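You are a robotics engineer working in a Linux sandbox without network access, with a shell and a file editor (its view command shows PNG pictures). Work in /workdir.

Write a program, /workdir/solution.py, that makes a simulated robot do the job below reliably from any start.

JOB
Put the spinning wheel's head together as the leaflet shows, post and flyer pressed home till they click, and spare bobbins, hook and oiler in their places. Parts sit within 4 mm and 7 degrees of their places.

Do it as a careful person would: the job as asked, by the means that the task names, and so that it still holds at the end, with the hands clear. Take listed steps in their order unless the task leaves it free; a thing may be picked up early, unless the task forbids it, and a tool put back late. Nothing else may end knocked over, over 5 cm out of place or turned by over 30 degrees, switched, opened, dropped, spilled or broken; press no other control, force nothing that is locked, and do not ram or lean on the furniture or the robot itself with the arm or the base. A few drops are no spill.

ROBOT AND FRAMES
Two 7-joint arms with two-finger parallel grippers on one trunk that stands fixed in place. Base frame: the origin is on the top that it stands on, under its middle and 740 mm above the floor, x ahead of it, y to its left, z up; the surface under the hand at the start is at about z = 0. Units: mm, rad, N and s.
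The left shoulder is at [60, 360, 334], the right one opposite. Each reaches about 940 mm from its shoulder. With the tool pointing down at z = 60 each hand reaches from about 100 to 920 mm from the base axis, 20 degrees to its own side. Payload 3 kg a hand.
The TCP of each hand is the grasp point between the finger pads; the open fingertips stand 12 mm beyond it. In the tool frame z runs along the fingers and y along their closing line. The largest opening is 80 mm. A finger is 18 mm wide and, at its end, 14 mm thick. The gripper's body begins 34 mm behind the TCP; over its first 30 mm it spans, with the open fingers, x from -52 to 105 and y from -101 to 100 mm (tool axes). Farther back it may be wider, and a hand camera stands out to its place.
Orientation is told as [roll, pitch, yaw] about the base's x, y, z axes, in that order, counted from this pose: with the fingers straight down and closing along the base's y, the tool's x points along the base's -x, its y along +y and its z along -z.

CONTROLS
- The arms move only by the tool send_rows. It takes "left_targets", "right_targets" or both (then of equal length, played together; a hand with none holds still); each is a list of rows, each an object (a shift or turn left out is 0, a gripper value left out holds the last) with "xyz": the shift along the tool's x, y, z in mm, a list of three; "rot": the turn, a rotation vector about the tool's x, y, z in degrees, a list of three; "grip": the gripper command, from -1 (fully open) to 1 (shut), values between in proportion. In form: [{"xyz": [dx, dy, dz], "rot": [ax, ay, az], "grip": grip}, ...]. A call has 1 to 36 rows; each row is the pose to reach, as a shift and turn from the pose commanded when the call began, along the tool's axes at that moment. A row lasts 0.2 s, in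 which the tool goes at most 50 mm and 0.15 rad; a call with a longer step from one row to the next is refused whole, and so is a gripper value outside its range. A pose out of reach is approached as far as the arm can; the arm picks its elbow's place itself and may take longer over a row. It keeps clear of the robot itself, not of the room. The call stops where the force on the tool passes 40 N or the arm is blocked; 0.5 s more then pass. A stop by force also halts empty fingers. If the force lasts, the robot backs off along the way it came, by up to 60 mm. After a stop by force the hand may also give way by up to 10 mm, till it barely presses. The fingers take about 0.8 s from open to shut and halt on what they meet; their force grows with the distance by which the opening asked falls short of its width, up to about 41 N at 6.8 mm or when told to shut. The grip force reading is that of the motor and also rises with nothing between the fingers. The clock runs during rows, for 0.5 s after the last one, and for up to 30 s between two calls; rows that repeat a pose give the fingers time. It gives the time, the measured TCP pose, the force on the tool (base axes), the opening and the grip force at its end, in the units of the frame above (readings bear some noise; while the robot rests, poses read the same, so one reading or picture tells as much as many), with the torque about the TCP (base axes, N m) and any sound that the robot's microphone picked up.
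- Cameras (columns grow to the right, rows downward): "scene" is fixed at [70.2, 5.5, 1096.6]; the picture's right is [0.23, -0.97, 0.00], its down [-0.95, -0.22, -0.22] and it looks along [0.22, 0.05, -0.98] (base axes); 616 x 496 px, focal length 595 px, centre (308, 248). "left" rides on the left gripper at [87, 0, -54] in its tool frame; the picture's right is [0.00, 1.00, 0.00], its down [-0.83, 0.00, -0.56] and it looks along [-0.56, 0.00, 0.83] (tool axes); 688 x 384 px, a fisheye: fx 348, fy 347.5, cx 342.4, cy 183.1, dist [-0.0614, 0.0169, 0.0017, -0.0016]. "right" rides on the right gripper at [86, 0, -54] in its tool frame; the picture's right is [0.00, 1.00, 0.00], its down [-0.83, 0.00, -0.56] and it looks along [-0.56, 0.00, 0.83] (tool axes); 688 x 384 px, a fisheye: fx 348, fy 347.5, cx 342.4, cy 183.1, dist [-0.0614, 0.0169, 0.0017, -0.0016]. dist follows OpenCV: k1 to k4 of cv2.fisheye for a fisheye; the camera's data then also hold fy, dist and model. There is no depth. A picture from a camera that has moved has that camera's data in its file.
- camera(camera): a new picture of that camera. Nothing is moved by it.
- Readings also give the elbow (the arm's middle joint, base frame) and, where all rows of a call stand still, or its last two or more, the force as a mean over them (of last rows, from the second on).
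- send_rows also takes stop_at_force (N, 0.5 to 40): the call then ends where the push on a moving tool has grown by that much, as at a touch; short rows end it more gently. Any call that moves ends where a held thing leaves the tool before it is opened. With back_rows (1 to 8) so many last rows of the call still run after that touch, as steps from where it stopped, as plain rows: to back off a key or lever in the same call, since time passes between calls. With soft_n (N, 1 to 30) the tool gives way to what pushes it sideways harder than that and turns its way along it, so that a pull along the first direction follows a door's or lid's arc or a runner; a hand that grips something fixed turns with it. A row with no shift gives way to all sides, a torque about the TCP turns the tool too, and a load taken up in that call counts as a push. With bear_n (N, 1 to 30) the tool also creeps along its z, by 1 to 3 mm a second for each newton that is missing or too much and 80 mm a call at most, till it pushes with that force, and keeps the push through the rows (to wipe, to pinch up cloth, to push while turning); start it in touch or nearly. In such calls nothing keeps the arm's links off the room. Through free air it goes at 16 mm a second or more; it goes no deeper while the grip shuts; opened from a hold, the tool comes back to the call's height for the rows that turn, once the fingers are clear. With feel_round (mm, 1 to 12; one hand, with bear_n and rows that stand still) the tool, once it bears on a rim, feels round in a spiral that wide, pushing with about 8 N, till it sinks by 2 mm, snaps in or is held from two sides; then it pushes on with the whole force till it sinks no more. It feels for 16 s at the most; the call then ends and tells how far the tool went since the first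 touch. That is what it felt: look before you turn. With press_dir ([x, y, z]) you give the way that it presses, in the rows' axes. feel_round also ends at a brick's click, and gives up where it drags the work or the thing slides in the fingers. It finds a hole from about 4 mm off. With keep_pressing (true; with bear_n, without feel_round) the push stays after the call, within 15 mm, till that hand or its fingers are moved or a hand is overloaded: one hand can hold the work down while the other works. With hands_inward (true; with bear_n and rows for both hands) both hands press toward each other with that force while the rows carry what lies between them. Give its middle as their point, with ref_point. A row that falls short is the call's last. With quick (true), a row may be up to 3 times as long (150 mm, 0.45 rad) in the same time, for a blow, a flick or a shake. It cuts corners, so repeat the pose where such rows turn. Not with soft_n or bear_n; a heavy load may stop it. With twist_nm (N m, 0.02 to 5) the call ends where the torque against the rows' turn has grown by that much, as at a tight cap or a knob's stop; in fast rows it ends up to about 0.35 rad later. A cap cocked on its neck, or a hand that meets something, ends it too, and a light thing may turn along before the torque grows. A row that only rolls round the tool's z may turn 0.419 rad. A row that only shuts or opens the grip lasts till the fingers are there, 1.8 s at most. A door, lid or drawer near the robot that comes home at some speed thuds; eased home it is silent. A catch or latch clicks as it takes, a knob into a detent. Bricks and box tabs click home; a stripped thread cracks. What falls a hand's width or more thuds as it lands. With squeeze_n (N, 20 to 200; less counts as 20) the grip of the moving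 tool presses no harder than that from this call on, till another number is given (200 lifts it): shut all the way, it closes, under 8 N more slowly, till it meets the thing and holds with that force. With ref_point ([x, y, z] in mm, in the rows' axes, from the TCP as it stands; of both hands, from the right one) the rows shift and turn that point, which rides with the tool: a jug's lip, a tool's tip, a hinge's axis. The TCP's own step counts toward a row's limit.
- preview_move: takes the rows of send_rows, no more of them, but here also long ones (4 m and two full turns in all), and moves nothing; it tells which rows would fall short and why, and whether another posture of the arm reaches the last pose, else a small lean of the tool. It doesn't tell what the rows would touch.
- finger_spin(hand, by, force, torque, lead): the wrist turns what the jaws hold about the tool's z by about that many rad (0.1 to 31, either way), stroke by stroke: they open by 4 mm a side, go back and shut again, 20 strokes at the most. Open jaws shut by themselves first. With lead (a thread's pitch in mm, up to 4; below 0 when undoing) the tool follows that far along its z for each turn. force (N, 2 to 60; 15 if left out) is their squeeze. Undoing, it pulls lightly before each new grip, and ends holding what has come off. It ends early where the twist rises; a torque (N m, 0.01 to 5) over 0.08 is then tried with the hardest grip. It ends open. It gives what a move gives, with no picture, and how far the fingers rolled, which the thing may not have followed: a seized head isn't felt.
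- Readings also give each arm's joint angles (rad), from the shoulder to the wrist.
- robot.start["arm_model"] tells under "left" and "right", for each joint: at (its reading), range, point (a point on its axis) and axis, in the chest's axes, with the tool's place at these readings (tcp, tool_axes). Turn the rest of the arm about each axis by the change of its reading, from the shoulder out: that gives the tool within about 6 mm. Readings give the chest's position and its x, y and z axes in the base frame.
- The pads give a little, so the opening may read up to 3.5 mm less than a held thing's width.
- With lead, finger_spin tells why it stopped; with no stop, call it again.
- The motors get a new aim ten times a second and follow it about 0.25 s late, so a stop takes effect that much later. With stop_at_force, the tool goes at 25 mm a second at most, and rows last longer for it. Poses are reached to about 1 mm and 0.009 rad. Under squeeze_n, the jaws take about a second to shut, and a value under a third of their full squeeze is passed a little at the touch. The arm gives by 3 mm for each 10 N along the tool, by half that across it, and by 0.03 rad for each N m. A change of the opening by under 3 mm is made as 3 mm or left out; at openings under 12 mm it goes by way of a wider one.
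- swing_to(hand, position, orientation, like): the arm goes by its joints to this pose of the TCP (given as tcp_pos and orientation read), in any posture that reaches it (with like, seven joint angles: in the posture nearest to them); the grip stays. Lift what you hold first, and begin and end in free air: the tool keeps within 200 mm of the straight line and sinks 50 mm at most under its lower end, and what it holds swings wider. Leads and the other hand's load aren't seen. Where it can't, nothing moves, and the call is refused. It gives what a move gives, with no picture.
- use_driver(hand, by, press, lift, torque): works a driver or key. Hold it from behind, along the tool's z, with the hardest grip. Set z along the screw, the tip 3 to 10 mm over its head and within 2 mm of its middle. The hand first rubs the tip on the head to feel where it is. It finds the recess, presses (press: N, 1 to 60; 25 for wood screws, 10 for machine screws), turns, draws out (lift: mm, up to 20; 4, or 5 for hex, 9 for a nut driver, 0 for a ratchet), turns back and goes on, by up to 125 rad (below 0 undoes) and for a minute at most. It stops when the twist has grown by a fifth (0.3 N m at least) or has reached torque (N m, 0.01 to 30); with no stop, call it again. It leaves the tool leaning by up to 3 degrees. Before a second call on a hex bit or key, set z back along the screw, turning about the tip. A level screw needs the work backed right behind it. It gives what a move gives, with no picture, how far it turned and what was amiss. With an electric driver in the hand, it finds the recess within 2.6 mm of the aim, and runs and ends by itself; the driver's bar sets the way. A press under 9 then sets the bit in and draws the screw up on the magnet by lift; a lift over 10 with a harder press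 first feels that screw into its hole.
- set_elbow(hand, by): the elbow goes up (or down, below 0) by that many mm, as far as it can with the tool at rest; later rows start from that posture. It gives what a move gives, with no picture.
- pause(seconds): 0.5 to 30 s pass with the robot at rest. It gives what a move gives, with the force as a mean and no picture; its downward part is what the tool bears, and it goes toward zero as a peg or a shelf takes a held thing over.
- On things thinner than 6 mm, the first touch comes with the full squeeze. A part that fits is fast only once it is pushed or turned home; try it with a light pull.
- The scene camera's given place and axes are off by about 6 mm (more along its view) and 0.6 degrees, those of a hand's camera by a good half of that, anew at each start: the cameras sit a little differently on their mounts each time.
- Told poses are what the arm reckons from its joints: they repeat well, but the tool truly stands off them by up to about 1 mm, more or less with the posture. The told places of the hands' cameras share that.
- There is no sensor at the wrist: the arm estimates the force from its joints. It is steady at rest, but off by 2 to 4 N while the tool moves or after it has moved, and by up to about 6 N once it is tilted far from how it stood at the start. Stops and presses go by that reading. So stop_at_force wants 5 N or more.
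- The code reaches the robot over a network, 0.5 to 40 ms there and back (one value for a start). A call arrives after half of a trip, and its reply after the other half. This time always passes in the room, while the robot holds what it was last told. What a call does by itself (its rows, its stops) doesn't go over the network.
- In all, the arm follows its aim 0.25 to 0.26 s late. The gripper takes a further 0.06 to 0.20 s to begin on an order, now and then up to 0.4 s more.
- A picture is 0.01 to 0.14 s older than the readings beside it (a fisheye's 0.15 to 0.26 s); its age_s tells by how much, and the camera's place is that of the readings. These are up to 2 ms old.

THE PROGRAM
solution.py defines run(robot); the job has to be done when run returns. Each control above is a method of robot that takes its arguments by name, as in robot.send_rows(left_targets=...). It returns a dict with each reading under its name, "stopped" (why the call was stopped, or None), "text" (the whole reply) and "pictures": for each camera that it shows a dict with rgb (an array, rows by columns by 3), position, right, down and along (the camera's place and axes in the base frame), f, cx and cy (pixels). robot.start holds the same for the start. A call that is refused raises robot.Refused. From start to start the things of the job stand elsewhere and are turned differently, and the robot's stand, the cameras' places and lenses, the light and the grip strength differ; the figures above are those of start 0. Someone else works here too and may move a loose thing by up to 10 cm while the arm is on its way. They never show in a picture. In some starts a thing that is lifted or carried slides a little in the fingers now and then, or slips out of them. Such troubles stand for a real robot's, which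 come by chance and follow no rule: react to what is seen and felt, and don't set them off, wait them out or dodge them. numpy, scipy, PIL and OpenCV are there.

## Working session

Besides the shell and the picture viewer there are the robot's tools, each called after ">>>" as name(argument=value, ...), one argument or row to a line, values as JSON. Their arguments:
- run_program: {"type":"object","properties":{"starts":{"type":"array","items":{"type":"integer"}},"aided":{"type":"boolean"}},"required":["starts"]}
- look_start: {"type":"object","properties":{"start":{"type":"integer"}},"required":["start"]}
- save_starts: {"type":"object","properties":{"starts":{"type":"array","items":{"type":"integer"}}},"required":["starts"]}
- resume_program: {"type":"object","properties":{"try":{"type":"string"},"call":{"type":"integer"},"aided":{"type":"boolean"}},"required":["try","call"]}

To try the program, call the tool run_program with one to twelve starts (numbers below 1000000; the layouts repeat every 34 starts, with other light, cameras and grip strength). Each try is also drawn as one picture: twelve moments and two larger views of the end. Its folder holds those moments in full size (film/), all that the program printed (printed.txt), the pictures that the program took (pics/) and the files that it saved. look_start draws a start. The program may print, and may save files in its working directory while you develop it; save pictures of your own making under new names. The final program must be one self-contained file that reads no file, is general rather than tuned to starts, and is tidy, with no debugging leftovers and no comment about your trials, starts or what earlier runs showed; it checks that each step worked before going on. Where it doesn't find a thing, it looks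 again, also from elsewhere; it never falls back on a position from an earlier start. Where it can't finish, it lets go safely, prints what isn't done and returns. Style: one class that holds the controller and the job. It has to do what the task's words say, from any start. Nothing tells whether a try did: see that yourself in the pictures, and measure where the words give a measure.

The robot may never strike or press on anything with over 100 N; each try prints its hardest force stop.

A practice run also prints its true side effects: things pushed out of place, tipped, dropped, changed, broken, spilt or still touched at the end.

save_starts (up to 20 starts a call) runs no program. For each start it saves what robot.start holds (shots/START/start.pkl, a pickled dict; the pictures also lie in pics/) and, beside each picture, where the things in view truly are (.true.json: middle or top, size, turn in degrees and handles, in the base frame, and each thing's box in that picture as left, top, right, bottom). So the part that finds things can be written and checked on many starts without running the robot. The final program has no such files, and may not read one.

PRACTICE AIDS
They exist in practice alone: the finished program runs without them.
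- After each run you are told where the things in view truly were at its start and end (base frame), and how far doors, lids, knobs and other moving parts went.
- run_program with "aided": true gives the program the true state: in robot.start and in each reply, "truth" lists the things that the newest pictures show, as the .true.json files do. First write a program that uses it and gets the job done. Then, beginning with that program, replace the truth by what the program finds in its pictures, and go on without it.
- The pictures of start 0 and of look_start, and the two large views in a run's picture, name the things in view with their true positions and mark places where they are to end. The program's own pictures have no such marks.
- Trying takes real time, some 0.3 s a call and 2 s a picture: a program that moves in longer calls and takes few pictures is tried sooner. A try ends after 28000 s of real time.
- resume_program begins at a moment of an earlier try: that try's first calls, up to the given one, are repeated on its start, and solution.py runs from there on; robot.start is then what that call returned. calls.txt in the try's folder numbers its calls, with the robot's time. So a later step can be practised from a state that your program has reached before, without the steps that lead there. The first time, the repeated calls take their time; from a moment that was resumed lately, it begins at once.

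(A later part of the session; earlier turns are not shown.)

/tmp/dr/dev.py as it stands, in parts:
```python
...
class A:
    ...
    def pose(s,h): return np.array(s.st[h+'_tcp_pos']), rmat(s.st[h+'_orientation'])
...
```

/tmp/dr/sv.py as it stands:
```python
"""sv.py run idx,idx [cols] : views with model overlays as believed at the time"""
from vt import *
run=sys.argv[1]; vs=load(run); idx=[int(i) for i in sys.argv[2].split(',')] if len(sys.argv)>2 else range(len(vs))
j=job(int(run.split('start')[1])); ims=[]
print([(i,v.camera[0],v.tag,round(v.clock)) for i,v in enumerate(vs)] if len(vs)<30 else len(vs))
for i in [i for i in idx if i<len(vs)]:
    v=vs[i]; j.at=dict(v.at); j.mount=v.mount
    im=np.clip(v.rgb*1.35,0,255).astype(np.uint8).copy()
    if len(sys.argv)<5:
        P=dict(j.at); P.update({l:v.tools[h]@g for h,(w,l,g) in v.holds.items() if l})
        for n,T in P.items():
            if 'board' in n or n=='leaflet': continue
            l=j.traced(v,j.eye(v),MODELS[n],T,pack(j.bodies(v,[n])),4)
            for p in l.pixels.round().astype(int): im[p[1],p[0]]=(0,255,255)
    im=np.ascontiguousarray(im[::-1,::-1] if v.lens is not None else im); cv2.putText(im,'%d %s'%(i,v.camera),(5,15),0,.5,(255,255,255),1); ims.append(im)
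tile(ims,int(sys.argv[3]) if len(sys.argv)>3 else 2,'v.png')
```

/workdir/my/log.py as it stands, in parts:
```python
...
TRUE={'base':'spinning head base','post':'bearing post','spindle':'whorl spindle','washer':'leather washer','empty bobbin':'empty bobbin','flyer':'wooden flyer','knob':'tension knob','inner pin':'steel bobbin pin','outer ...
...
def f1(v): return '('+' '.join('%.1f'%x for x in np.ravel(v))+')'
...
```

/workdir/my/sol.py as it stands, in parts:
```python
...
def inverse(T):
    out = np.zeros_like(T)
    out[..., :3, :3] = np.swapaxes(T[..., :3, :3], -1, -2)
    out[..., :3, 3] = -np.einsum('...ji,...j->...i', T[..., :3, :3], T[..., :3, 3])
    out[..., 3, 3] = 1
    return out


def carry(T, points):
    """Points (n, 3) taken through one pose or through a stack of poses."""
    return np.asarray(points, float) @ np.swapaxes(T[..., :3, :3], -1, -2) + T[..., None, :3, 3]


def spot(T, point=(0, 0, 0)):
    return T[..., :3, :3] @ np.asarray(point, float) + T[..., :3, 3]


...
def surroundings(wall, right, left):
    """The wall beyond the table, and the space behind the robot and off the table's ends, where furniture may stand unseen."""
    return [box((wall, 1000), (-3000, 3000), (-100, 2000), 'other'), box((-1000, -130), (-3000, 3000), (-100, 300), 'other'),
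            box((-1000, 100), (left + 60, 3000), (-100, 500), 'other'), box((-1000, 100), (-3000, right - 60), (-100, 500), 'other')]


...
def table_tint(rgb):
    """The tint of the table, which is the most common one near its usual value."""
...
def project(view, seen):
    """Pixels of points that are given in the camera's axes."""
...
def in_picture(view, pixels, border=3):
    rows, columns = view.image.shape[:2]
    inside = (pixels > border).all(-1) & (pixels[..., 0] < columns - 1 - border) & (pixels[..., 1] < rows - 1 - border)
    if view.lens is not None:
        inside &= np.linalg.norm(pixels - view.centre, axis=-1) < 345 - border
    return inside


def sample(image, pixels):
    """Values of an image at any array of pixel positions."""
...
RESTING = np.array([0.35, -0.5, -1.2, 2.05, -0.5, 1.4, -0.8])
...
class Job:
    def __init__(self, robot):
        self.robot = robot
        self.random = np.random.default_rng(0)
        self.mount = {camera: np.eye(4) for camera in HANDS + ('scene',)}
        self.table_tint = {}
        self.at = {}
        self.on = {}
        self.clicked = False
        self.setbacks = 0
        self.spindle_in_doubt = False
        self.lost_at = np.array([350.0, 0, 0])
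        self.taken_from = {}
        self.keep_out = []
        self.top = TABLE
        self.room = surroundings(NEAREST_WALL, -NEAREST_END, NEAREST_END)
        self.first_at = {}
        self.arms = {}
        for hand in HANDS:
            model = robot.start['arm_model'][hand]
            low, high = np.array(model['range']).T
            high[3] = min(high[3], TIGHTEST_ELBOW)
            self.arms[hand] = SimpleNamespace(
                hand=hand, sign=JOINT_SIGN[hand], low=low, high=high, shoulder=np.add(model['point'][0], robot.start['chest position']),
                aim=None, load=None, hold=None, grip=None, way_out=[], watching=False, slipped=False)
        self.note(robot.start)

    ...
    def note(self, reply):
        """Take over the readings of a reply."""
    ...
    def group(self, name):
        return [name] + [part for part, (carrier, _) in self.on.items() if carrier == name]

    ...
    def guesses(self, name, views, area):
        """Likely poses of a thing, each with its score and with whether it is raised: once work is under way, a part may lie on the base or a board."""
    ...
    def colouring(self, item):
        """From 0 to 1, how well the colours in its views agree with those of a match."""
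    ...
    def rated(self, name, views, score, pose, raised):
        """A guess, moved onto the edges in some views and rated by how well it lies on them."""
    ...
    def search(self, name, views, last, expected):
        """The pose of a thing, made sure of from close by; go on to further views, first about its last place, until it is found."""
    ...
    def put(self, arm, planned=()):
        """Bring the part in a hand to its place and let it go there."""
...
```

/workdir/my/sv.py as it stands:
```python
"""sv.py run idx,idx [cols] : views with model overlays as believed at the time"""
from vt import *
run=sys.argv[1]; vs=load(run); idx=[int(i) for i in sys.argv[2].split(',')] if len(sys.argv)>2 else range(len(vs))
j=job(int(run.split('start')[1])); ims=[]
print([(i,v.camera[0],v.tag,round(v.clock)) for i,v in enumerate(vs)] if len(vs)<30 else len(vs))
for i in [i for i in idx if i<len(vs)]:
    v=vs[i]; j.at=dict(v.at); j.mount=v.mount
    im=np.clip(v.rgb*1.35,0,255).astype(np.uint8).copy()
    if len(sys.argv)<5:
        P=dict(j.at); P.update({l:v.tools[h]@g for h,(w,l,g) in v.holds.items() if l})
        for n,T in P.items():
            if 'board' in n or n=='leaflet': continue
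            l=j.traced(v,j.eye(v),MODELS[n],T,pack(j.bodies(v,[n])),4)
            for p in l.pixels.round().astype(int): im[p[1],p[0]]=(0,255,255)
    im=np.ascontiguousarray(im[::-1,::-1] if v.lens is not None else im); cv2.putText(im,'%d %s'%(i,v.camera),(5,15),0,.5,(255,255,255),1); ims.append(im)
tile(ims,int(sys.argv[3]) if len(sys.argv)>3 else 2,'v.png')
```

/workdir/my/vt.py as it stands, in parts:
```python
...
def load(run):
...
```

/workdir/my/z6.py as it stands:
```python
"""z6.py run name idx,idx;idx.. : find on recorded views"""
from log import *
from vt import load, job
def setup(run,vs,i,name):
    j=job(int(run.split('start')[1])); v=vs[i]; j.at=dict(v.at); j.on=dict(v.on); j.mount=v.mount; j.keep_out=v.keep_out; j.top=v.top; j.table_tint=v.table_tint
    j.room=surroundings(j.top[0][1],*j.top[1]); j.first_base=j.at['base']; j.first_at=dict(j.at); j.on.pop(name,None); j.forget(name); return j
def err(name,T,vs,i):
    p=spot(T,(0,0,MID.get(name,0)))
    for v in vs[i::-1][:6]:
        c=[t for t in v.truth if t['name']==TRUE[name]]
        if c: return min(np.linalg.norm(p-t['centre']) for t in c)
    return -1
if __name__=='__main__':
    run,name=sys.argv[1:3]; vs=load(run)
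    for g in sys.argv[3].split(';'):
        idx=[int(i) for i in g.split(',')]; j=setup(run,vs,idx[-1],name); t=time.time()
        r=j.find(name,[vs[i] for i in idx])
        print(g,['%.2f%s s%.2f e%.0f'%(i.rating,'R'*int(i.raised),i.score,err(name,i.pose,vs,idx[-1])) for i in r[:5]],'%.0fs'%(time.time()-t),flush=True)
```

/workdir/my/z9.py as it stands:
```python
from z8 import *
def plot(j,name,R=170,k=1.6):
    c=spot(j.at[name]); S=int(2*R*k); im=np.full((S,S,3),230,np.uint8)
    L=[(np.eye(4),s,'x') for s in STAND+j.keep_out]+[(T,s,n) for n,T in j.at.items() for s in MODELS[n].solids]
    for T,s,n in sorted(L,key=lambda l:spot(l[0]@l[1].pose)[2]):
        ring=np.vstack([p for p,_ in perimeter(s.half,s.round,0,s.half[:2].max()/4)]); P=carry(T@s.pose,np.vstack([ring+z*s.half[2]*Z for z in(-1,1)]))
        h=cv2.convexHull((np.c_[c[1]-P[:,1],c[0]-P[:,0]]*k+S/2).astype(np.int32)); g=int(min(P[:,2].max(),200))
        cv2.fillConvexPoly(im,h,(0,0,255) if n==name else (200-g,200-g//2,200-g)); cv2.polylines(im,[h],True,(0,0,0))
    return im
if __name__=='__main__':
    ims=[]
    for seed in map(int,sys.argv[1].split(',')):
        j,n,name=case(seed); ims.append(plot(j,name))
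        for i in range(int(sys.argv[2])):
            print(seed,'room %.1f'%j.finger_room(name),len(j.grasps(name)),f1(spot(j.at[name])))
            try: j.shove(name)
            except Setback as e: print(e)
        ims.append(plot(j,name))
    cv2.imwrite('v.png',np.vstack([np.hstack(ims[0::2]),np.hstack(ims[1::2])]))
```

```bash
cd /workdir/runs; F='refit|in_place|SEE_TO| PUT|took|given up|LAY_ASIDE|enter|aim '; grep -v -E "$F" 036_start278/log.txt | cut -c1-150 | awk '$1>400' | head -90
```

```text
  414 #162 v44   fit washer (-0.0 0.0 0.0 -0.0 0.0 -0.1) sup 0.76 n 183 err(0.8 -0.4 -0.2) tilt 90
  421 #166 v44    DROP washer (293.1 218.7 79.2)
  425 #168 v44   >>> Setback with the washer: the washer slipped out of the fingers.
  425 #168 v44   SHED left
  430 #172 v44   LOCATE washer
  444 #178 v45    find washer 1 0.26  (244.7 -132.1 14.0) err(-42.3 -324.1 -9.0) tilt 180 0.25 0.25 0.18 5s
  462 #184 v46    find washer 1  2s
  474 #189 v47    find washer 1 0.18 raised (265.8 683.2 34.2) err(-21.2 491.2 11.2) tilt 180  3s
  480 #191 v48    find washer 2 0.30 raised (322.3 665.3 34.0) err(35.3 473.3 11.0) tilt 180 0.15 4s
  490 #194 v49    find washer 3 0.22 raised (322.0 665.3 34.9) err(35.0 473.3 11.9) tilt 180  6s
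  503 #197 v50    find washer 6 0.29 raised (367.5 136.4 45.8) err(80.5 -55.6 22.8) tilt 180 0.21 0.21 13s
  520 #199 v51    find washer 1 0.29 raised (368.6 133.5 45.8) err(81.6 -58.5 22.8) tilt 180 0.21 0.21 2s
  529 #201 v52    find washer 2 0.35 raised (366.1 125.8 44.5) err(79.1 -66.2 21.5) tilt 180 0.26 0.25 4s
  529 #201 v52   MAKE_WAY washer
  529 #201 v52    DETOUR flyer (366.1 125.8 44.5)
  529 #201 v52    TAKE flyer left hold 34 False (-7.0 40.2 -25.0) (1.0 0.0 0.0) 14.2 None
  570 #207 v53    fit flyer (0.1 0.3 -0.6 0.4 0.4 -0.1) sup 0.54 n 861 err(0.8 1.1 -0.7) tilt 90
  578 #211 v53    SET_DOWN left (564.1 58.7 8.5)
  587 #215 v53     let go flyer F (2.3 1.4 2.1) w 12.7 rel (118.0 -69.3 -512.2)
  589 #218 v54     fit flyer (1.5 0.5 0.1 0.1 0.3 -0.4) sup 0.51 n 975 err(-0.5 0.2 0.0) tilt 88
  589 #218 v54   TAKE washer left hold 3 False (-9.7 0.0 6.6) (1.0 0.0 -0.3) 28 5
  596 #221 v55   fit washer (-0.0 0.9 0.0 -0.0 0.0 -0.7) sup 0.15 n 228 err(79.1 -65.3 21.5) tilt 180
  596 #221 v55   LOCATE washer
  599 #223 v56    find washer 1 0.26  (241.9 -96.1 14.0) err(-45.1 -288.1 -9.0) tilt 180 0.21 0.15 0.13 6s
  607 #225 v57    find washer 1 0.25  (254.9 -83.9 14.0) err(-32.1 -275.9 -9.0) tilt 180 0.15 0.12 2s
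  615 #228 v58    find washer 2 0.26  (263.1 -84.0 14.0) err(-23.9 -276.0 -9.0) tilt 180 0.24 3s
  624 #231 v59    find washer 3 0.22  (267.8 -84.0 14.0) err(-19.2 -276.0 -9.0) tilt 180  4s
  633 #234 v60    find washer 1 0.40 raised (360.7 129.4 44.4) err(73.7 -62.6 21.4) tilt 180 0.13 0.12 1s
  647 #240 v61    find washer 2 0.24 raised (360.5 129.5 44.3) err(73.5 -62.5 21.3) tilt 180 0.15 0.13 3s
  655 #242 v62    find washer 3 0.17 raised (355.9 135.8 42.9) err(68.9 -56.2 19.9) tilt 180 0.12 6s
  669 #244 v63    find washer 8 0.20 raised (373.0 125.8 43.6) err(86.0 -66.2 20.6) tilt 180 0.20 0.15 0.13 15s
  688 #246 v64    find washer 9 0.20 raised (369.7 126.8 43.2) err(82.7 -65.2 20.2) tilt 180 0.14 0.13 16s
  708 #248 v65    find washer 1 0.24 raised (238.8 170.2 33.6) err(-48.2 -21.8 10.6) tilt 180 0.19 2s
  716 #250 v66    find washer 2 0.23 raised (287.0 134.9 34.9) err(0.0 -57.1 11.9) tilt 180 0.22 0.14 0.13 4s
  723 #252 v67    find washer 3 0.21 raised (292.9 136.2 38.2) err(5.9 -55.8 15.2) tilt 180  5s
  741 #258 v68    find washer 1 0.26  (247.6 -273.3 14.0) err(-39.4 -465.3 -9.0) tilt 180 0.26 0.16 2s
  750 #260 v69    find washer 2 0.24  (247.4 -268.2 14.0) err(-39.6 -460.2 -9.0) tilt 180 0.21 0.15 3s
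  758 #262 v70    find washer 3 0.18  (247.3 -303.4 14.0) err(-39.7 -495.4 -9.0) tilt 180 0.16 0.18 5s
  796 #280 v78    find washer 23 0.29 raised (344.5 135.3 46.3) err(57.5 -56.7 23.3) tilt 180 0.21 0.17 0.15 23s
  822 #282 v79    find washer 1 0.33 raised (226.6 672.0 34.2) err(-60.4 480.0 11.2) tilt 180 0.35 0.37 0.23 2s
  828 #284 v80    find washer 2 0.28 raised (226.3 677.6 33.2) err(-60.7 485.6 10.2) tilt 180  3s
  836 #286 v81    find washer 3 0.23 raised (226.3 660.2 35.0) err(-60.7 468.2 12.0) tilt 180 0.13 6s
  849 #289 v82    find washer 1 0.30 raised (411.9 634.3 33.8) err(124.9 442.3 10.8) tilt 180  3s
  858 #292 v83    find washer 2 0.26 raised (409.8 634.0 33.6) err(122.8 442.0 10.6) tilt 180 0.17 0.12 4s
  870 #295 v84    find washer 3 0.24 raised (414.1 634.5 32.1) err(127.1 442.5 9.1) tilt 180  7s
  870 #295 v84   >>> Setback with the washer: the washer had moved.
  870 #295 v84   TAKE washer left hold 0 False (8.0 0.0 5.0) (-1.0 0.0 -0.0) 28 2.5
  880 #297 v85   fit washer (-2.3 1.2 -0.0 0.0 -0.0 -0.0) sup 0.19 n 162 err(124.8 443.7 9.1) tilt 180
  880 #297 v85   LOCATE washer
  886 #300 v86    find washer 1 0.28 raised (405.5 634.2 32.2) err(118.5 442.2 9.2) tilt 180 0.15 0.15 8s
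  895 #302 v87    find washer 1 0.35 raised (415.1 630.3 32.1) err(128.1 438.3 9.1) tilt 180  2s
  902 #304 v88    find washer 2 0.25 raised (414.4 630.3 32.2) err(127.4 438.3 9.2) tilt 180  5s
  910 #306 v89    find washer 3 0.21 raised (414.5 629.5 30.7) err(127.5 437.5 7.7) tilt 180  7s
  923 #308 v90    find washer 5 0.20 raised (423.5 628.9 31.4) err(136.5 436.9 8.4) tilt 180 0.15 0.14 0.12 14s
  941 #310 v91    find washer 6 0.22 raised (285.7 205.3 24.6) err(-1.3 13.3 1.6) tilt 180 0.19 0.18 0.13 12s
  960 #314 v92    find washer 1 0.32 raised (236.6 174.9 33.8) err(-50.4 -17.1 10.8) tilt 180 0.32 0.37 0.12 3s
  969 #316 v93    find washer 2 0.21 raised (235.6 172.0 34.3) err(-51.4 -20.0 11.3) tilt 180 0.17 5s
  979 #318 v94    find washer 3 0.22 raised (233.3 163.6 33.7) err(-53.7 -28.4 10.7) tilt 180 0.14 0.13 7s
  994 #322 v95    find washer 1  1s
  998 #324 v96    find washer 1 0.14 raised (426.3 838.9 21.9) err(139.3 646.9 -1.1) tilt 180 0.13 0.13 2s
 1006 #326 v97    find washer 2 0.13 raised (426.7 840.8 20.3) err(139.7 648.8 -2.7) tilt 180 0.12 3s
 1014 #329 v98    find washer 1 0.15 raised (355.8 429.2 125.8) err(68.8 237.2 102.8) tilt 180  1s
 1019 #331 v99    find washer 2 0.21 raised (349.8 424.7 124.9) err(62.8 232.7 101.9) tilt 180  2s
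 1027 #333 v100    find washer 3 0.20 raised (356.5 422.7 124.8) err(69.5 230.7 101.8) tilt 180  2s
 1064 #352 v108    find washer 23 0.29 raised (291.2 212.8 23.9) err(4.2 20.8 0.9) tilt 180 0.22 0.21 0.17 24s
 1089 #354 v109    find washer 1 0.15  (280.8 -369.3 14.0) err(-6.2 -561.3 -9.0) tilt 180 0.16 1s
 1100 #361 v110    find washer 2 0.23  (271.4 -374.4 14.0) err(-15.6 -566.4 -9.0) tilt 180 0.18 0.15 3s
 1110 #364 v111    find washer 3 0.17  (277.3 -371.6 14.0) err(-9.7 -563.6 -9.0) tilt 180 0.13 3s
 1120 #366 v112    find washer 1 0.33  (242.2 -305.2 14.0) err(-44.8 -497.2 -9.0) tilt 180 0.34 0.36 0.14 2s
 1128 #368 v113    find washer 2 0.26  (241.9 -296.1 14.0) err(-45.1 -488.1 -9.0) tilt 180 0.25 0.21 0.15 3s
 1135 #370 v114    find washer 3 0.21  (241.7 -286.4 14.0) err(-45.3 -478.4 -9.0) tilt 180 0.17 0.12 4s
 1142 #373 v115    find washer 1 0.34 raised (330.9 3.0 33.7) err(43.9 -189.0 10.7) tilt 180 0.36 0.33 0.21 2s
 1150 #376 v116    find washer 2 0.26 raised (321.9 0.3 33.5) err(34.9 -191.7 10.5) tilt 180 0.21 0.14 4s
 1161 #378 v117    find washer 3 0.22 raised (321.9 0.4 33.4) err(34.9 -191.6 10.4) tilt 180 0.17 0.17 6s
 1199 #395 v125    find washer 40 0.28 raised (291.2 212.8 23.9) err(4.2 20.8 0.9) tilt 180 0.33 0.19 0.15 35s
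 1231 #397 v126    find washer 1 0.20  (172.5 817.2 14.0) err(-114.5 625.2 -9.0) tilt 180  2s
 1238 #399 v127    find washer 2 0.20  (172.5 817.3 14.0) err(-114.5 625.3 -9.0) tilt 180  3s
 1244 #401 v128    find washer 3 0.17  (180.8 810.0 14.0) err(-106.2 618.0 -9.0) tilt 180  5s
 1244 #401 v128   >>> Setback with the washer: the washer had moved.
 1244 #401 v128   TAKE washer left hold 7 False (-9.7 0.0 6.6) (1.0 0.0 -0.3) 28 72
 1262 #407 v129   fit washer (-0.2 -1.2 0.0 -0.0 -0.0 -0.1) sup 0.05 n 228 err(-53.9 -29.6 10.7) tilt 180
 1262 #407 v129   LOCATE washer
 1279 #415 v130    find washer 1 0.37 raised (290.4 213.4 24.8) err(3.4 21.4 1.8) tilt 180 0.25 0.14 0.14 6s
 1290 #417 v131    find washer 1 0.21 raised (289.9 207.9 24.8) err(2.9 15.9 1.8) tilt 180 0.13 2s
 1297 #419 v132    find washer 2 0.20 raised (290.2 207.9 24.6) err(3.2 15.9 1.6) tilt 180  4s
 1308 #421 v133    find washer 3 0.25 raised (291.0 212.9 23.2) err(4.0 20.9 0.2) tilt 180 0.14 5s
 1317 #423 v134    find washer 1 0.32 raised (235.8 161.3 33.7) err(-51.2 -30.7 10.7) tilt 180 0.32 0.26 0.24 2s
 1328 #426 v135    find washer 2 0.24 raised (239.0 171.9 33.0) err(-48.0 -20.1 10.0) tilt 180 0.19 0.16 4s
 1334 #428 v136    find washer 3 0.20 raised (232.2 165.0 31.0) err(-54.8 -27.0 8.0) tilt 180 0.14 0.14 5s
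 1345 #430 v137    find washer 8 0.34 raised (291.2 213.0 24.0) err(4.2 21.0 1.0) tilt 180 0.25 0.24 0.21 11s
```

```bash
cd /workdir/my; export OMP_NUM_THREADS=1 OPENBLAS_NUM_THREADS=1; python3 sv.py 036_start278 45,50,130,131,132,133 2 raw; python3 - <<'Q'
from z6 import *
vs=load('036_start278'); print([t for t in vs[131].truth if t['name']==TRUE['washer']])
Q
```

```text
139
[{'name': 'leather washer', 'centre': [287.0, 192.0, 23.0], 'size': [28.0, 28.0, 5.0], 'yaw': 76.0, 'tilt': 180, 'foot_top_z': [20.0, 25.0]}]
```

View /workdir/my/v.png

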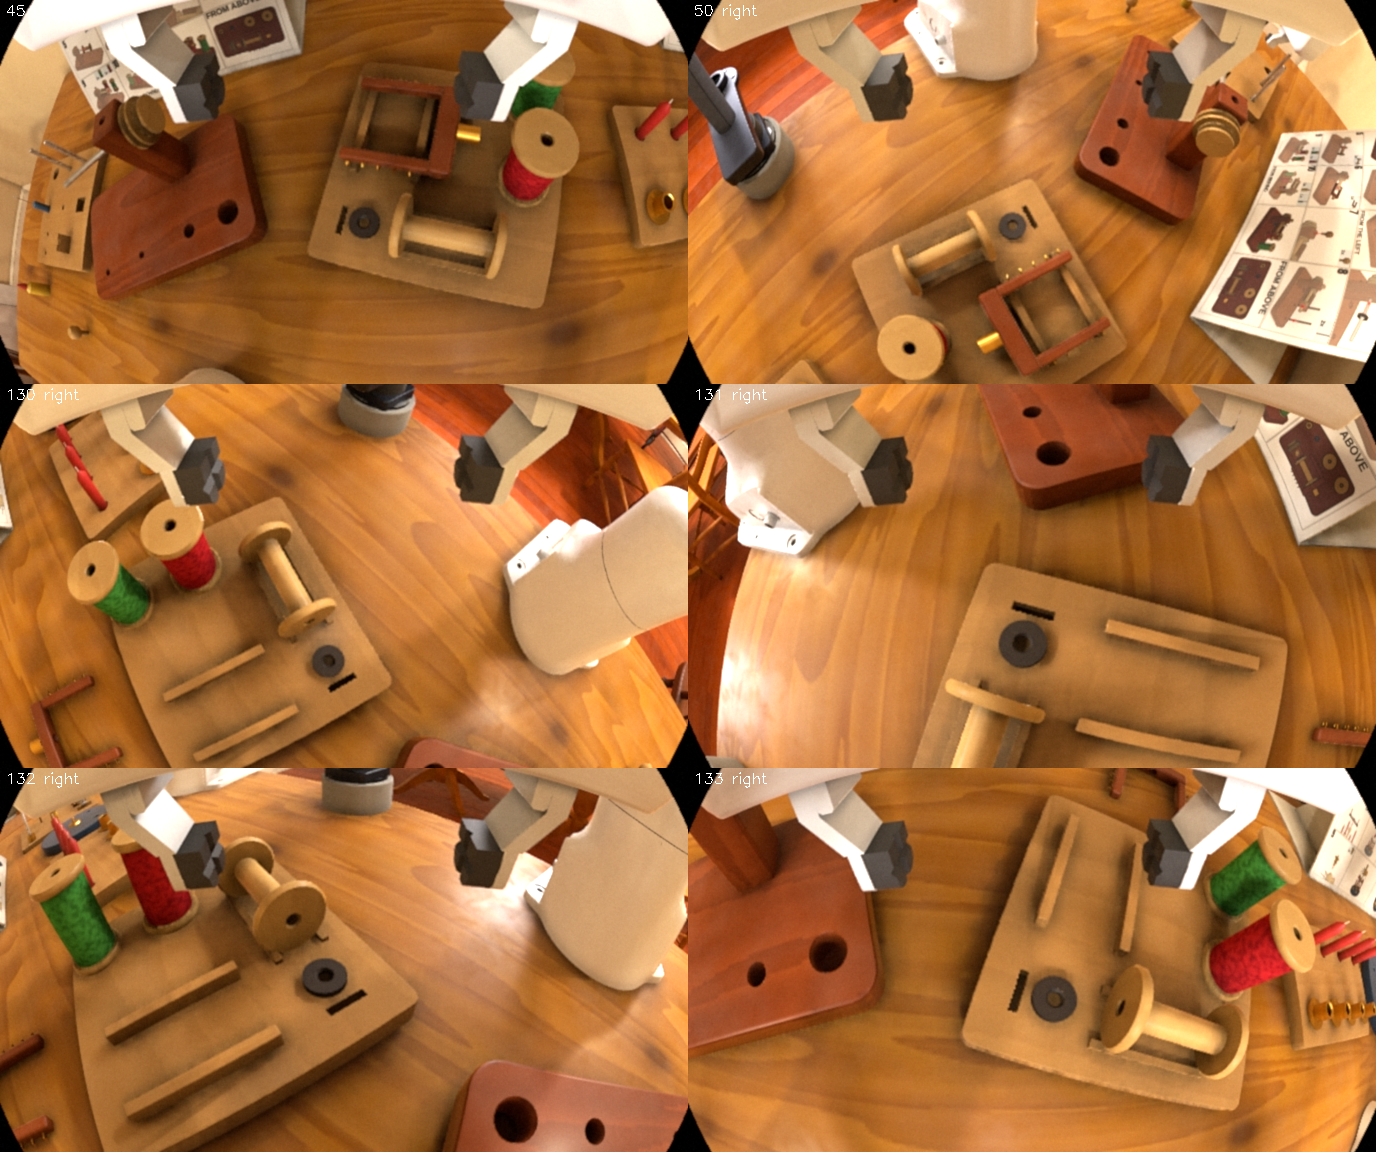

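```bash
cd /workdir/my; export OMP_NUM_THREADS=1 OPENBLAS_NUM_THREADS=1; cat > z10.py <<'Q'
from z6 import *
import glob
# tint of the washer in all dev runs where it lies flat or stands
for run in sorted(glob.glob('../runs/036*')):
    run=run.split('/')[-1]; vs=load(run); out={}
    for i,v in enumerate(vs):
        c=[t for t in v.truth if t['name']==TRUE['washer']]
        if not c or i<14 or c[0]['tilt']%180>3 and c[0]['tilt']%180<177: continue
        eye=v.told@v.mount[v.camera]; P=np.array(c[0]['centre'])+2.5*Z+9.5*ANY_ROLL[::2,:3,0]
        px=project(v,carry(inverse(eye),P)); d=np.linalg.norm(spot(eye)-P[0])
        if in_picture(v,px).all() and d<400 and len(out)<7: out[i]=(np.median(sample(v.tint,px),0)-v.table_tint[v.camera]).round(2).tolist(),np.median(sample(v.image,px),0).astype(int).tolist(),int(d)
    print(run,*['\n   %d %s'%(k,[np.round(a,2).tolist() for a in o]) for k,o in out.items()])
Q
python3 z10.py
```

```text
036_start261
036_start267
036_start272 
   39 [[0.29, 0.7], [51, 41, 31], 306] 
   40 [[0.28, 0.68], [45, 36, 26], 200] 
   41 [[0.33, 0.72], [63, 54, 42], 194] 
   42 [[0.36, 0.79], [82, 72, 62], 309] 
   43 [[0.31, 0.69], [47, 38, 29], 156] 
   44 [[0.28, 0.65], [39, 30, 21], 296] 
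   45 [[0.32, 0.73], [52, 43, 34], 194]
036_start275
036_start278 
   45 [[0.27, 0.67], [38, 28, 21], 305] 
   50 [[0.32, 0.72], [64, 52, 44], 353] 
   51 [[0.37, 0.76], [87, 75, 65], 262] 
   52 [[0.31, 0.72], [63, 51, 42], 219] 
   53 [[0.38, 0.82], [81, 72, 66], 188] 
   55 [[0.35, 0.77], [71, 60, 51], 210] 
   56 [[0.29, 0.72], [49, 39, 30], 300]
036_start281
036_start284
036_start287
036_start290
036_start296
```

```bash
cd /workdir/my; export OMP_NUM_THREADS=1 OPENBLAS_NUM_THREADS=1; cat > z7.py <<'Q'
from z6 import *
from vt import overlay,tile
run,name=sys.argv[1:3]; vs=load(run)
for g in sys.argv[3].split(';'):
    idx=[int(i) for i in g.split(',')]; j=setup(run,vs,idx[-1],name); V=[vs[i] for i in idx]; print(idx)
    om=j.matches
    def m(*a):
        r=om(*a); L=sorted([(err(name,T,vs,idx[-1]),sc,rest) for sc,rest,T in r])[:3]
        print('  level',a[3],len(r),'top %.2f'%max([x[0] for x in r],default=0),['e%.0f s%.2f %s'%l for l in L if l[0]<30]); return r
    j.matches=m; G=j.guesses(name,V,j.top)
    for sc,T,ra in G:
        e=err(name,T,vs,idx[-1])
        if e<30: i=j.rated(name,V,sc,T,ra); print('   guess %.2f'%sc,ra,f1(spot(T)),'e%.0f'%e,'-> r%.2f sup %.2f n %d e%.0f col %.2f'%(i.rating,i.support,i.count,err(name,i.pose,vs,idx[-1]),j.colouring(i)))
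Q
python3 z7.py 036_start278 washer "45;50;131"
```

```text
[45]
  level 0 95 top 0.33 []
  level 15.0 54 top 0.25 []
  level 30.0 133 top 0.34 []
  level 10.0 73 top 0.30 []
  level 20.0 156 top 0.34 []
  level 10.0 299 top 0.40 []
  level 20.0 289 top 0.37 []
[50]
  level 0 138 top 0.28 []
  level 15.0 103 top 0.48 []
  level 30.0 105 top 0.41 []
  level 10.0 8 top 0.17 []
  level 20.0 30 top 0.22 []
  level 10.0 535 top 0.37 []
  level 20.0 532 top 0.37 ['e30 s0.15 (0, 0, 20.0)']
[131]
  level 0 168 top 0.38 []
  level 15.0 12 top 0.15 []
  level 30.0 2 top 0.10 []
  level 10.0 0 top 0.00 []
  level 20.0 0 top 0.00 []
  level 10.0 247 top 0.32 ['e7 s0.10 (90, 0, 10.0)', 'e7 s0.12 (90, 0, 10.0)', 'e7 s0.10 (90, 0, 10.0)']
  level 20.0 254 top 0.30 ['e3 s0.12 (0, 0, 20.0)', 'e13 s0.10 (90, 0, 20.0)', 'e13 s0.11 (90, 0, 20.0)']
```

```bash
cd /workdir/runs; cat > ../my/ep.py <<'Q'
import sys,re,glob
for f in sorted(glob.glob('/workdir/runs/%s*/log.txt'%sys.argv[1])):
    L=open(f).read().splitlines(); out=[]
    for i,l in enumerate(L):
        m=re.match(r' *(\d+) #\d+ v(\d+) +LOCATE (.*)',l)
        if m and int(m.group(1))>140:
            F=[]
            for k in L[i+1:]:
                if ' find ' in k: F.append(k)
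                elif not re.search('route|reach failed|state|!',k): break
            if F:
                e=re.search(r'err\((.*?)\) tilt (\d+)',F[-1]); r=re.search(r'find \D+ \d+ (0\.\d+)?( raised)?',F[-1])
                err=sum(float(x)**2 for x in e.group(1).split())**.5 if e else -1
                out.append('%s v%d n%d %s%s e%.0f%s'%(m.group(3),int(m.group(2))+1,len(F),r.group(1),'R'*bool(r.group(2)),err,' <<<'*(len(F)>4 or not 0<=err<4)))
    print(f.split('/')[-2],'; '.join(out))
Q
python3 ../my/ep.py 036
```

```text
036_start261 oiler v17 n2 0.45 e1; spindle v24 n4 0.30 e1; empty bobbin v49 n3 0.36R e1; knob v67 n2 0.52 e1; outer pin v87 n8 0.22R e158 <<<; hook v102 n2 0.78 e1
036_start267 oiler v16 n2 0.51 e2; spindle v23 n3 0.31R e2; washer v41 n2 0.46 e2; empty bobbin v52 n7 None e-1 <<<; knob v71 n10 0.44 e1 <<<; knob v89 n14 0.14R e446 <<<
036_start272 oiler v17 n2 0.47 e1; post v19 n3 0.47R e2; washer v39 n3 0.50R e1; washer v44 n3 0.52R e1; flyer v62 n5 0.27R e1 <<<; inner pin v81 n3 0.38R e2; inner pin v84 n3 0.56R e8 <<<; spindle board v87 n2 0.47 e2; inner pin v89 n3 0.44R e7 <<<; inner pin v95 n3 0.33R e2
036_start275 oiler v17 n3 0.44 e1; spindle v26 n3 0.33R e2; empty bobbin v51 n3 0.36R e1; bobbin board v63 n3 0.33 e3; flyer v66 n3 0.36R e2; knob v79 n3 0.40R e1; outer pin v94 n3 0.33R e3; green bobbin v105 n4 0.31R e1; hook v117 n3 0.48R e3
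036_start278 knob v16 n2 0.43 e1; oiler v17 n2 0.43 e1; post v19 n3 0.53 e1; washer v45 n8 0.35R e105 <<<; washer v56 n22 0.24R e460 <<<; washer v86 n29 0.17 e627 <<<; washer v130 n9 0.13R e188 <<<
036_start281 knob v16 n2 0.49 e2; oiler v17 n2 0.45 e1; base v39 n3 0.34 e1; spindle v42 n5 0.30R e2 <<<; spindle v47 n4 0.33R e2; spindle v51 n4 0.37R e2; spindle v55 n3 0.34R e2; spindle v58 n6 0.30R e2 <<<; spindle v65 n3 0.37R e2; spindle v69 n5 0.31R e1 <<<
036_start284 oiler v16 n2 0.50 e2; post v18 n2 0.42 e1; washer v42 n3 0.43R e1; flyer v60 n7 0.30R e1 <<<; inner pin v86 n3 0.44R e3; oiler v96 n2 0.59 e1; oiler v101 n2 0.52 e0; oiler v104 n2 0.44 e0; oiler v107 n2 0.52 e1
036_start287 knob v16 n2 0.55 e1; oiler v17 n2 0.44 e1; base v18 n2 0.57 e1; post v20 n2 0.48 e0; spindle v32 n7 0.34R e2 <<<; spindle v45 n5 0.31R e1 <<<; spindle v52 n2 0.46 e1; empty bobbin v81 n5 None e-1 <<<; knob v101 n3 0.31 e1
036_start290 oiler v17 n2 0.42 e0; post v19 n2 0.55 e1; washer v48 n2 0.67 e1; washer v51 n2 0.48 e1; flyer v68 n3 0.39R e1; flyer v74 n3 0.38 e1; inner pin v92 n3 0.36R e2; red bobbin v103 n3 0.42 e1; red bobbin v106 n2 0.48 e1; red bobbin v108 n2 0.47 e0; red bobbin v110 n2 0.44 e1; red bobbin v112 n1 0.47 e0
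036_start296 oiler v16 n2 0.50 e2; post v20 n3 0.39R e1; washer v42 n3 0.38R e1; flyer v61 n3 0.37R e2; inner pin v87 n4 0.40R e4; red bobbin v101 n4 0.34R e1
```

```bash
cd /workdir/my; export OMP_NUM_THREADS=1 OPENBLAS_NUM_THREADS=1; python3 sv.py 036_start267 52,53,54,89,90,91 2 raw; python3 - <<'Q'
from z6 import *
vs=load('036_start267'); print([t for t in vs[52].truth if t['name']==TRUE['empty bobbin']],[t for t in vs[89].truth if t['name']==TRUE['knob'] or 'leaf' in t['name']])
for s in vs[89].keep_out: print(spot(s.pose),s.half,s.pose[:3,0],s.stuff)
Q
```

```text
122
[{'name': 'empty bobbin', 'centre': [325.0, -306.0, 57.0], 'size': [52.0, 52.0, 85.0], 'yaw': -21.0, 'tilt': 72, 'foot_top_z': [9.0, 104.0]}] [{'name': 'tension knob', 'centre': [532.0, 85.0, 11.0], 'size': [22.0, 22.0, 40.0], 'yaw': 112.0, 'tilt': 90, 'foot_top_z': [-4.0, 26.0]}]
[ 581.02  -870.     127.125] [ 15. 135. 150.] [ 0.893  0.    -0.451] paper
[ 620. -870.   35.] [ 80. 135.  35.] [1. 0. 0.] paper
[ 635. -870.   95.] [ 35. 135.  95.] [1. 0. 0.] paper
[ 600.039 -132.001  127.125] [ 15.    220.141 150.   ] [ 0.892  0.033 -0.451] paper
[ 638.992 -130.559   35.   ] [ 80.    220.141  35.   ] [0.999 0.037 0.   ] paper
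[ 653.982 -130.003   95.   ] [ 35.    220.141  95.   ] [0.999 0.037 0.   ] paper
[ 325.  -940.    52.5] [ 95.  100.   52.5] [0. 1. 0.] other
[ 335.  -715.    52.5] [130.   80.   52.5] [0. 1. 0.] other
```

View /workdir/my/v.png

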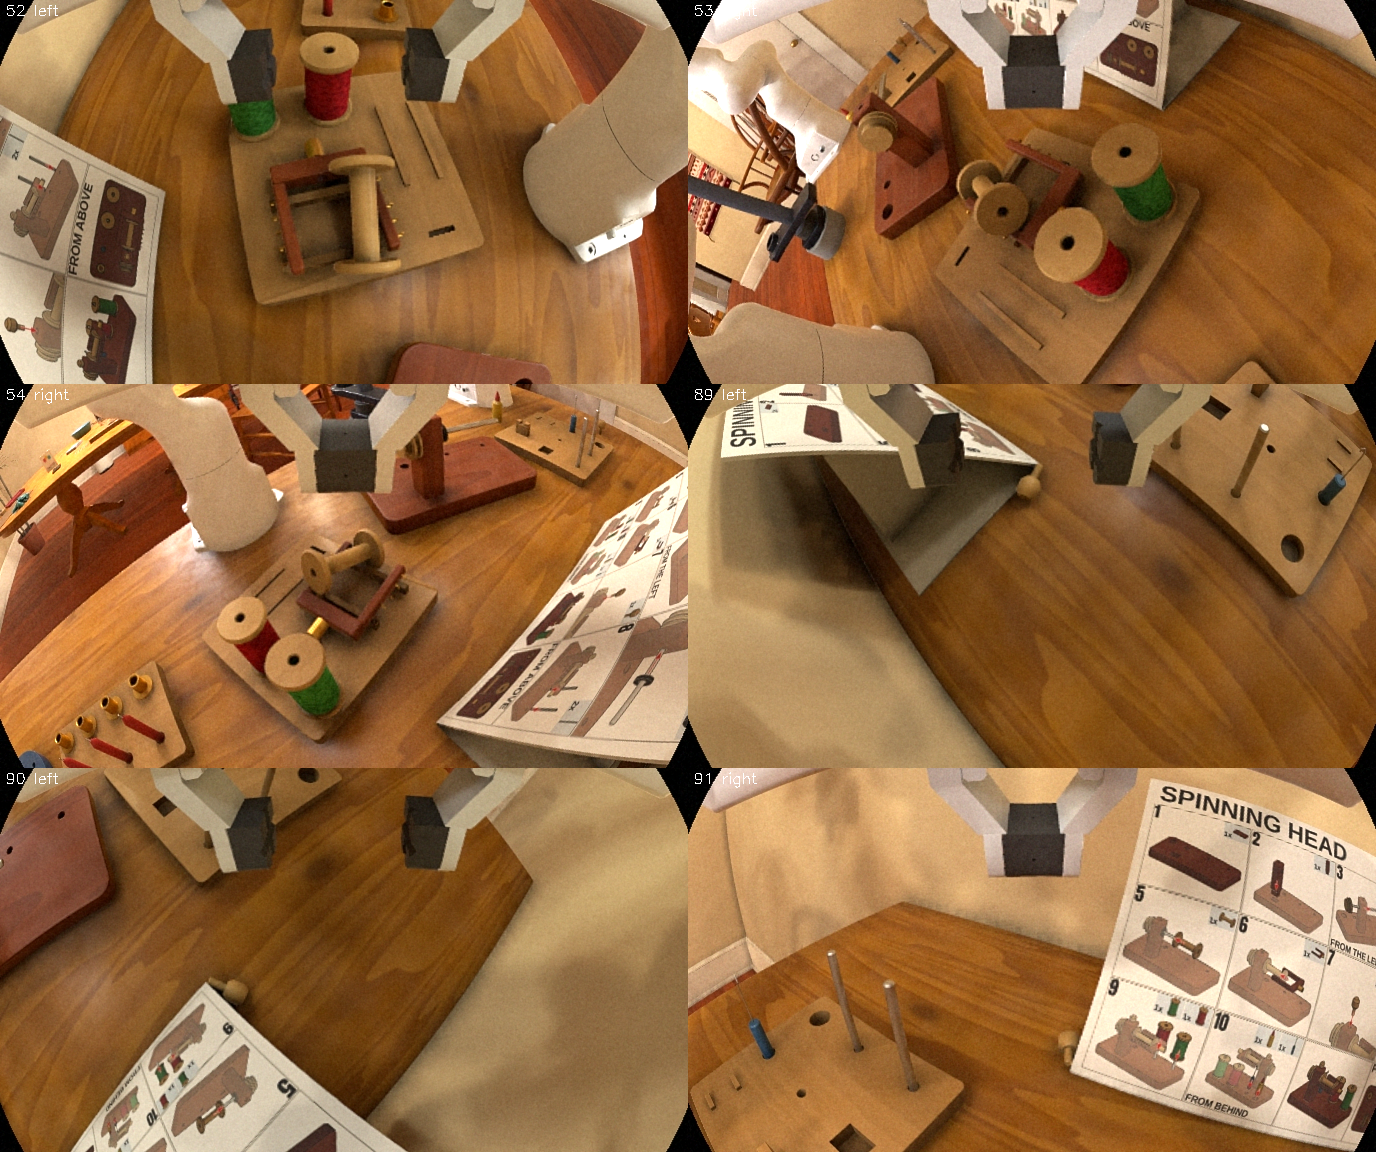

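```bash
cd /workdir/my; export OMP_NUM_THREADS=1 OPENBLAS_NUM_THREADS=1; cat > z11.py <<'Q'
from z9 import *
from vt import load
def at_view(run,i):
    v=load(run)[i]; j=T(int(run.split('start')[1])%34); j.ev=[]; j.name=''; j.at=dict(v.at); j.on=dict(v.on); j.keep_out=v.keep_out; j.top=v.top; j.room=surroundings(j.top[0][1],*j.top[1]); j.first_at=dict(j.at)
    for a in j.arms.values(): j.robot.r.put(a.hand,RESTING)
    j.note(j.robot.r.r); return j
def failed(run,name):
    import glob
    for f in glob.glob('../runs/%s/state*.pkl'%run):
        d=pickle.load(open(f,'rb'))
        if d.get('name')==name:
            j=at_view(run,20); j.at=d['at']; j.on=d['on']; j.first_at=d['first_at']; j.name=name; return j
if __name__=='__main__':
    C=[(failed('036_start284','inner pin'),'inner pin'),(failed('036_start287','knob'),'knob'),(failed('036_start261','outer pin'),'outer pin'),(at_view('036_start272',99-1),'inner pin')]
    for j,n in C: print(n,f1(spot(j.at[n])) if n in j.at else None)
    cv2.imwrite('v.png',np.hstack([plot(j,n,200,1.4) for j,n in C if n in j.at]))
Q
python3 z11.py; cd ../runs;  F='refit|in_place|SEE_TO| PUT|took|given up|LAY_ASIDE|enter|aim |DETOUR'; grep -v -E "$F" 036_start272/log.txt | cut -c1-150 | awk '$1>970' | head -60;  grep -v -E "$F" 036_start290/log.txt | cut -c1-150 | awk '$1>1160' | head -60
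```

```text
  973 #385 v80    DROP inner pin (396.5 313.8 270.3)
  976 #387 v80   >>> Setback with the inner pin: the inner pin slipped out of the fingers.
  976 #387 v80   SHED right
  985 #391 v80   LOCATE inner pin
  997 #396 v81    find inner pin 1 0.30 raised (334.6 254.5 23.6) err(-1.4 0.5 -0.4) tilt 90 0.28 0.19 0.17 2s
 1009 #401 v82    find inner pin 1 0.35 raised (336.6 255.2 22.5) err(0.6 1.2 -1.5) tilt 90 0.35 0.32 0.25 2s
 1018 #404 v83    find inner pin 2 0.38 raised (335.1 252.9 22.3) err(-0.9 -1.1 -1.7) tilt 90 0.38 0.31 0.26 4s
 1018 #404 v83   MAKE_WAY inner pin
 1018 #404 v83    SHOVE inner pin
 1018 #404 v83     reach failed 0 shove
 1018 #404 v83     state 2
 1018 #404 v83     reach failed 0 shove
 1018 #404 v83     state 3
 1018 #404 v83     reach failed 0 shove
 1018 #404 v83     state 4
 1018 #404 v83     reach failed 0 shove
 1018 #404 v83     state 5
 1018 #404 v83     reach failed 0 shove
 1018 #404 v83     state 6
 1018 #404 v83     reach failed 0 shove
 1018 #404 v83     state 7
 1018 #404 v83     reach failed 0 shove
 1018 #404 v83     state 8
 1018 #404 v83     reach failed 0 shove
 1018 #404 v83     state 9
 1018 #404 v83     reach failed 0 shove
 1018 #404 v83     state 10
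 1018 #404 v83     reach failed 0 shove
 1018 #404 v83     state 11
 1018 #404 v83     reach failed 0 shove
 1018 #404 v83     state 12
 1018 #404 v83     reach failed 0 shove
 1018 #404 v83     state 13
 1018 #404 v83     reach failed 0 shove
 1018 #404 v83     state 14
 1018 #404 v83     reach failed 0 shove
 1018 #404 v83     state 15
 1018 #404 v83     reach failed 0 shove
 1018 #404 v83     state 16
 1018 #404 v83     reach failed 0 shove
 1018 #404 v83     state 17
 1018 #404 v83     reach failed 0 shove
 1018 #404 v83     state 18
 1018 #404 v83     reach failed 0 shove
 1018 #404 v83     state 19
 1018 #404 v83     reach failed 0 shove
 1018 #404 v83     state 20
 1018 #404 v83     reach failed 0 shove
 1018 #404 v83     state 21
 1018 #404 v83     reach failed 0 shove
 1018 #404 v83     state 22
 1018 #404 v83     reach failed 0 shove
 1018 #404 v83     state 23
 1018 #404 v83     reach failed 0 shove
 1018 #404 v83     state 24
 1018 #404 v83     reach failed 0 shove
 1018 #404 v83     state 25
 1018 #404 v83     reach failed 0 shove
 1018 #404 v83     state 26
 1050 #409 v83     LOCATE inner pin
 1161 #528 v102    DROP red bobbin (215.9 -179.5 180.5)
 1164 #530 v102   >>> Setback with the red bobbin: the red bobbin slipped out of the fingers.
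 1164 #530 v102   SHED left
 1168 #534 v102   LOCATE red bobbin
 1174 #536 v103    find red bobbin 1 0.26  (132.6 -247.9 25.7) err(0.6 -1.9 -0.3) tilt 90 0.25 15s
 1197 #539 v104    find red bobbin 1 0.37  (131.9 -246.8 25.7) err(-0.1 -0.8 -0.3) tilt 90 0.33 0.32 5s
 1211 #544 v105    find red bobbin 2 0.42  (132.6 -247.3 25.7) err(0.6 -1.3 -0.3) tilt 90 0.40 0.40 3s
 1211 #544 v105   MAKE_WAY red bobbin
 1211 #544 v105    SHOVE red bobbin
 1211 #544 v105     reach failed 0 shove
 1211 #544 v105     state 2
 1211 #544 v105     reach failed 0 shove
 1211 #544 v105     state 3
 1211 #544 v105     reach failed 0 shove
 1211 #544 v105     state 4
 1211 #544 v105     reach failed 0 shove
 1211 #544 v105     state 5
 1211 #544 v105     reach failed 0 shove
 1211 #544 v105     state 6
 1211 #544 v105     reach failed 0 shove
 1211 #544 v105     state 7
 1211 #544 v105     reach failed 0 shove
 1211 #544 v105     state 8
 1211 #544 v105     reach failed 0 shove
 1211 #544 v105     state 9
 1211 #544 v105     reach failed 0 shove
 1211 #544 v105     state 10
 1211 #544 v105     reach failed 0 shove
 1211 #544 v105     state 11
 1211 #544 v105     reach failed 0 shove
 1211 #544 v105     state 12
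 1211 #544 v105     reach failed 0 shove
 1211 #544 v105     state 13
 1211 #544 v105     reach failed 0 shove
 1211 #544 v105     state 14
 1211 #544 v105     reach failed 0 shove
 1211 #544 v105     state 15
 1211 #544 v105     reach failed 0 shove
 1211 #544 v105     state 16
 1211 #544 v105     reach failed 0 shove
 1211 #544 v105     state 17
 1211 #544 v105     reach failed 0 shove
 1211 #544 v105     state 18
 1211 #544 v105     reach failed 0 shove
 1211 #544 v105     state 19
 1230 #548 v105        ! stopped in row 2 (left hand): the force on the tool changed by as much as w []  F (1.3 1.4 1.6) (0.6 1.0 1.6)
 1232 #549 v105     LOCATE red bobbin
 1235 #551 v106      find red bobbin 1 0.35 raised (131.2 -253.9 25.9) err(-0.8 -0.9 -0.1) tilt 90 0.25 0.24 17s
 1257 #553 v107      find red bobbin 1 0.48  (130.8 -253.1 25.7) err(-1.2 -0.1 -0.3) tilt 90 0.45 0.43 3s
 1257 #553 v107   MAKE_WAY red bobbin
 1257 #553 v107    SHOVE red bobbin
 1257 #553 v107     reach failed 0 shove
 1257 #553 v107     state 20
 1257 #553 v107     reach failed 0 shove
 1257 #553 v107     state 21
 1257 #553 v107     reach failed 0 shove
 1257 #553 v107     state 22
 1257 #553 v107     reach failed 0 shove
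 1257 #553 v107     state 23
 1257 #553 v107     reach failed 0 shoveTraceback (most recent call last):
  File "/workdir/my/z11.py", line 15, in <module>
    for j,n in C: print(n,f1(spot(j.at[n])) if n in j.at else None)
                                                    ^^^^
AttributeError: 'NoneType' object has no attribute 'at'
```

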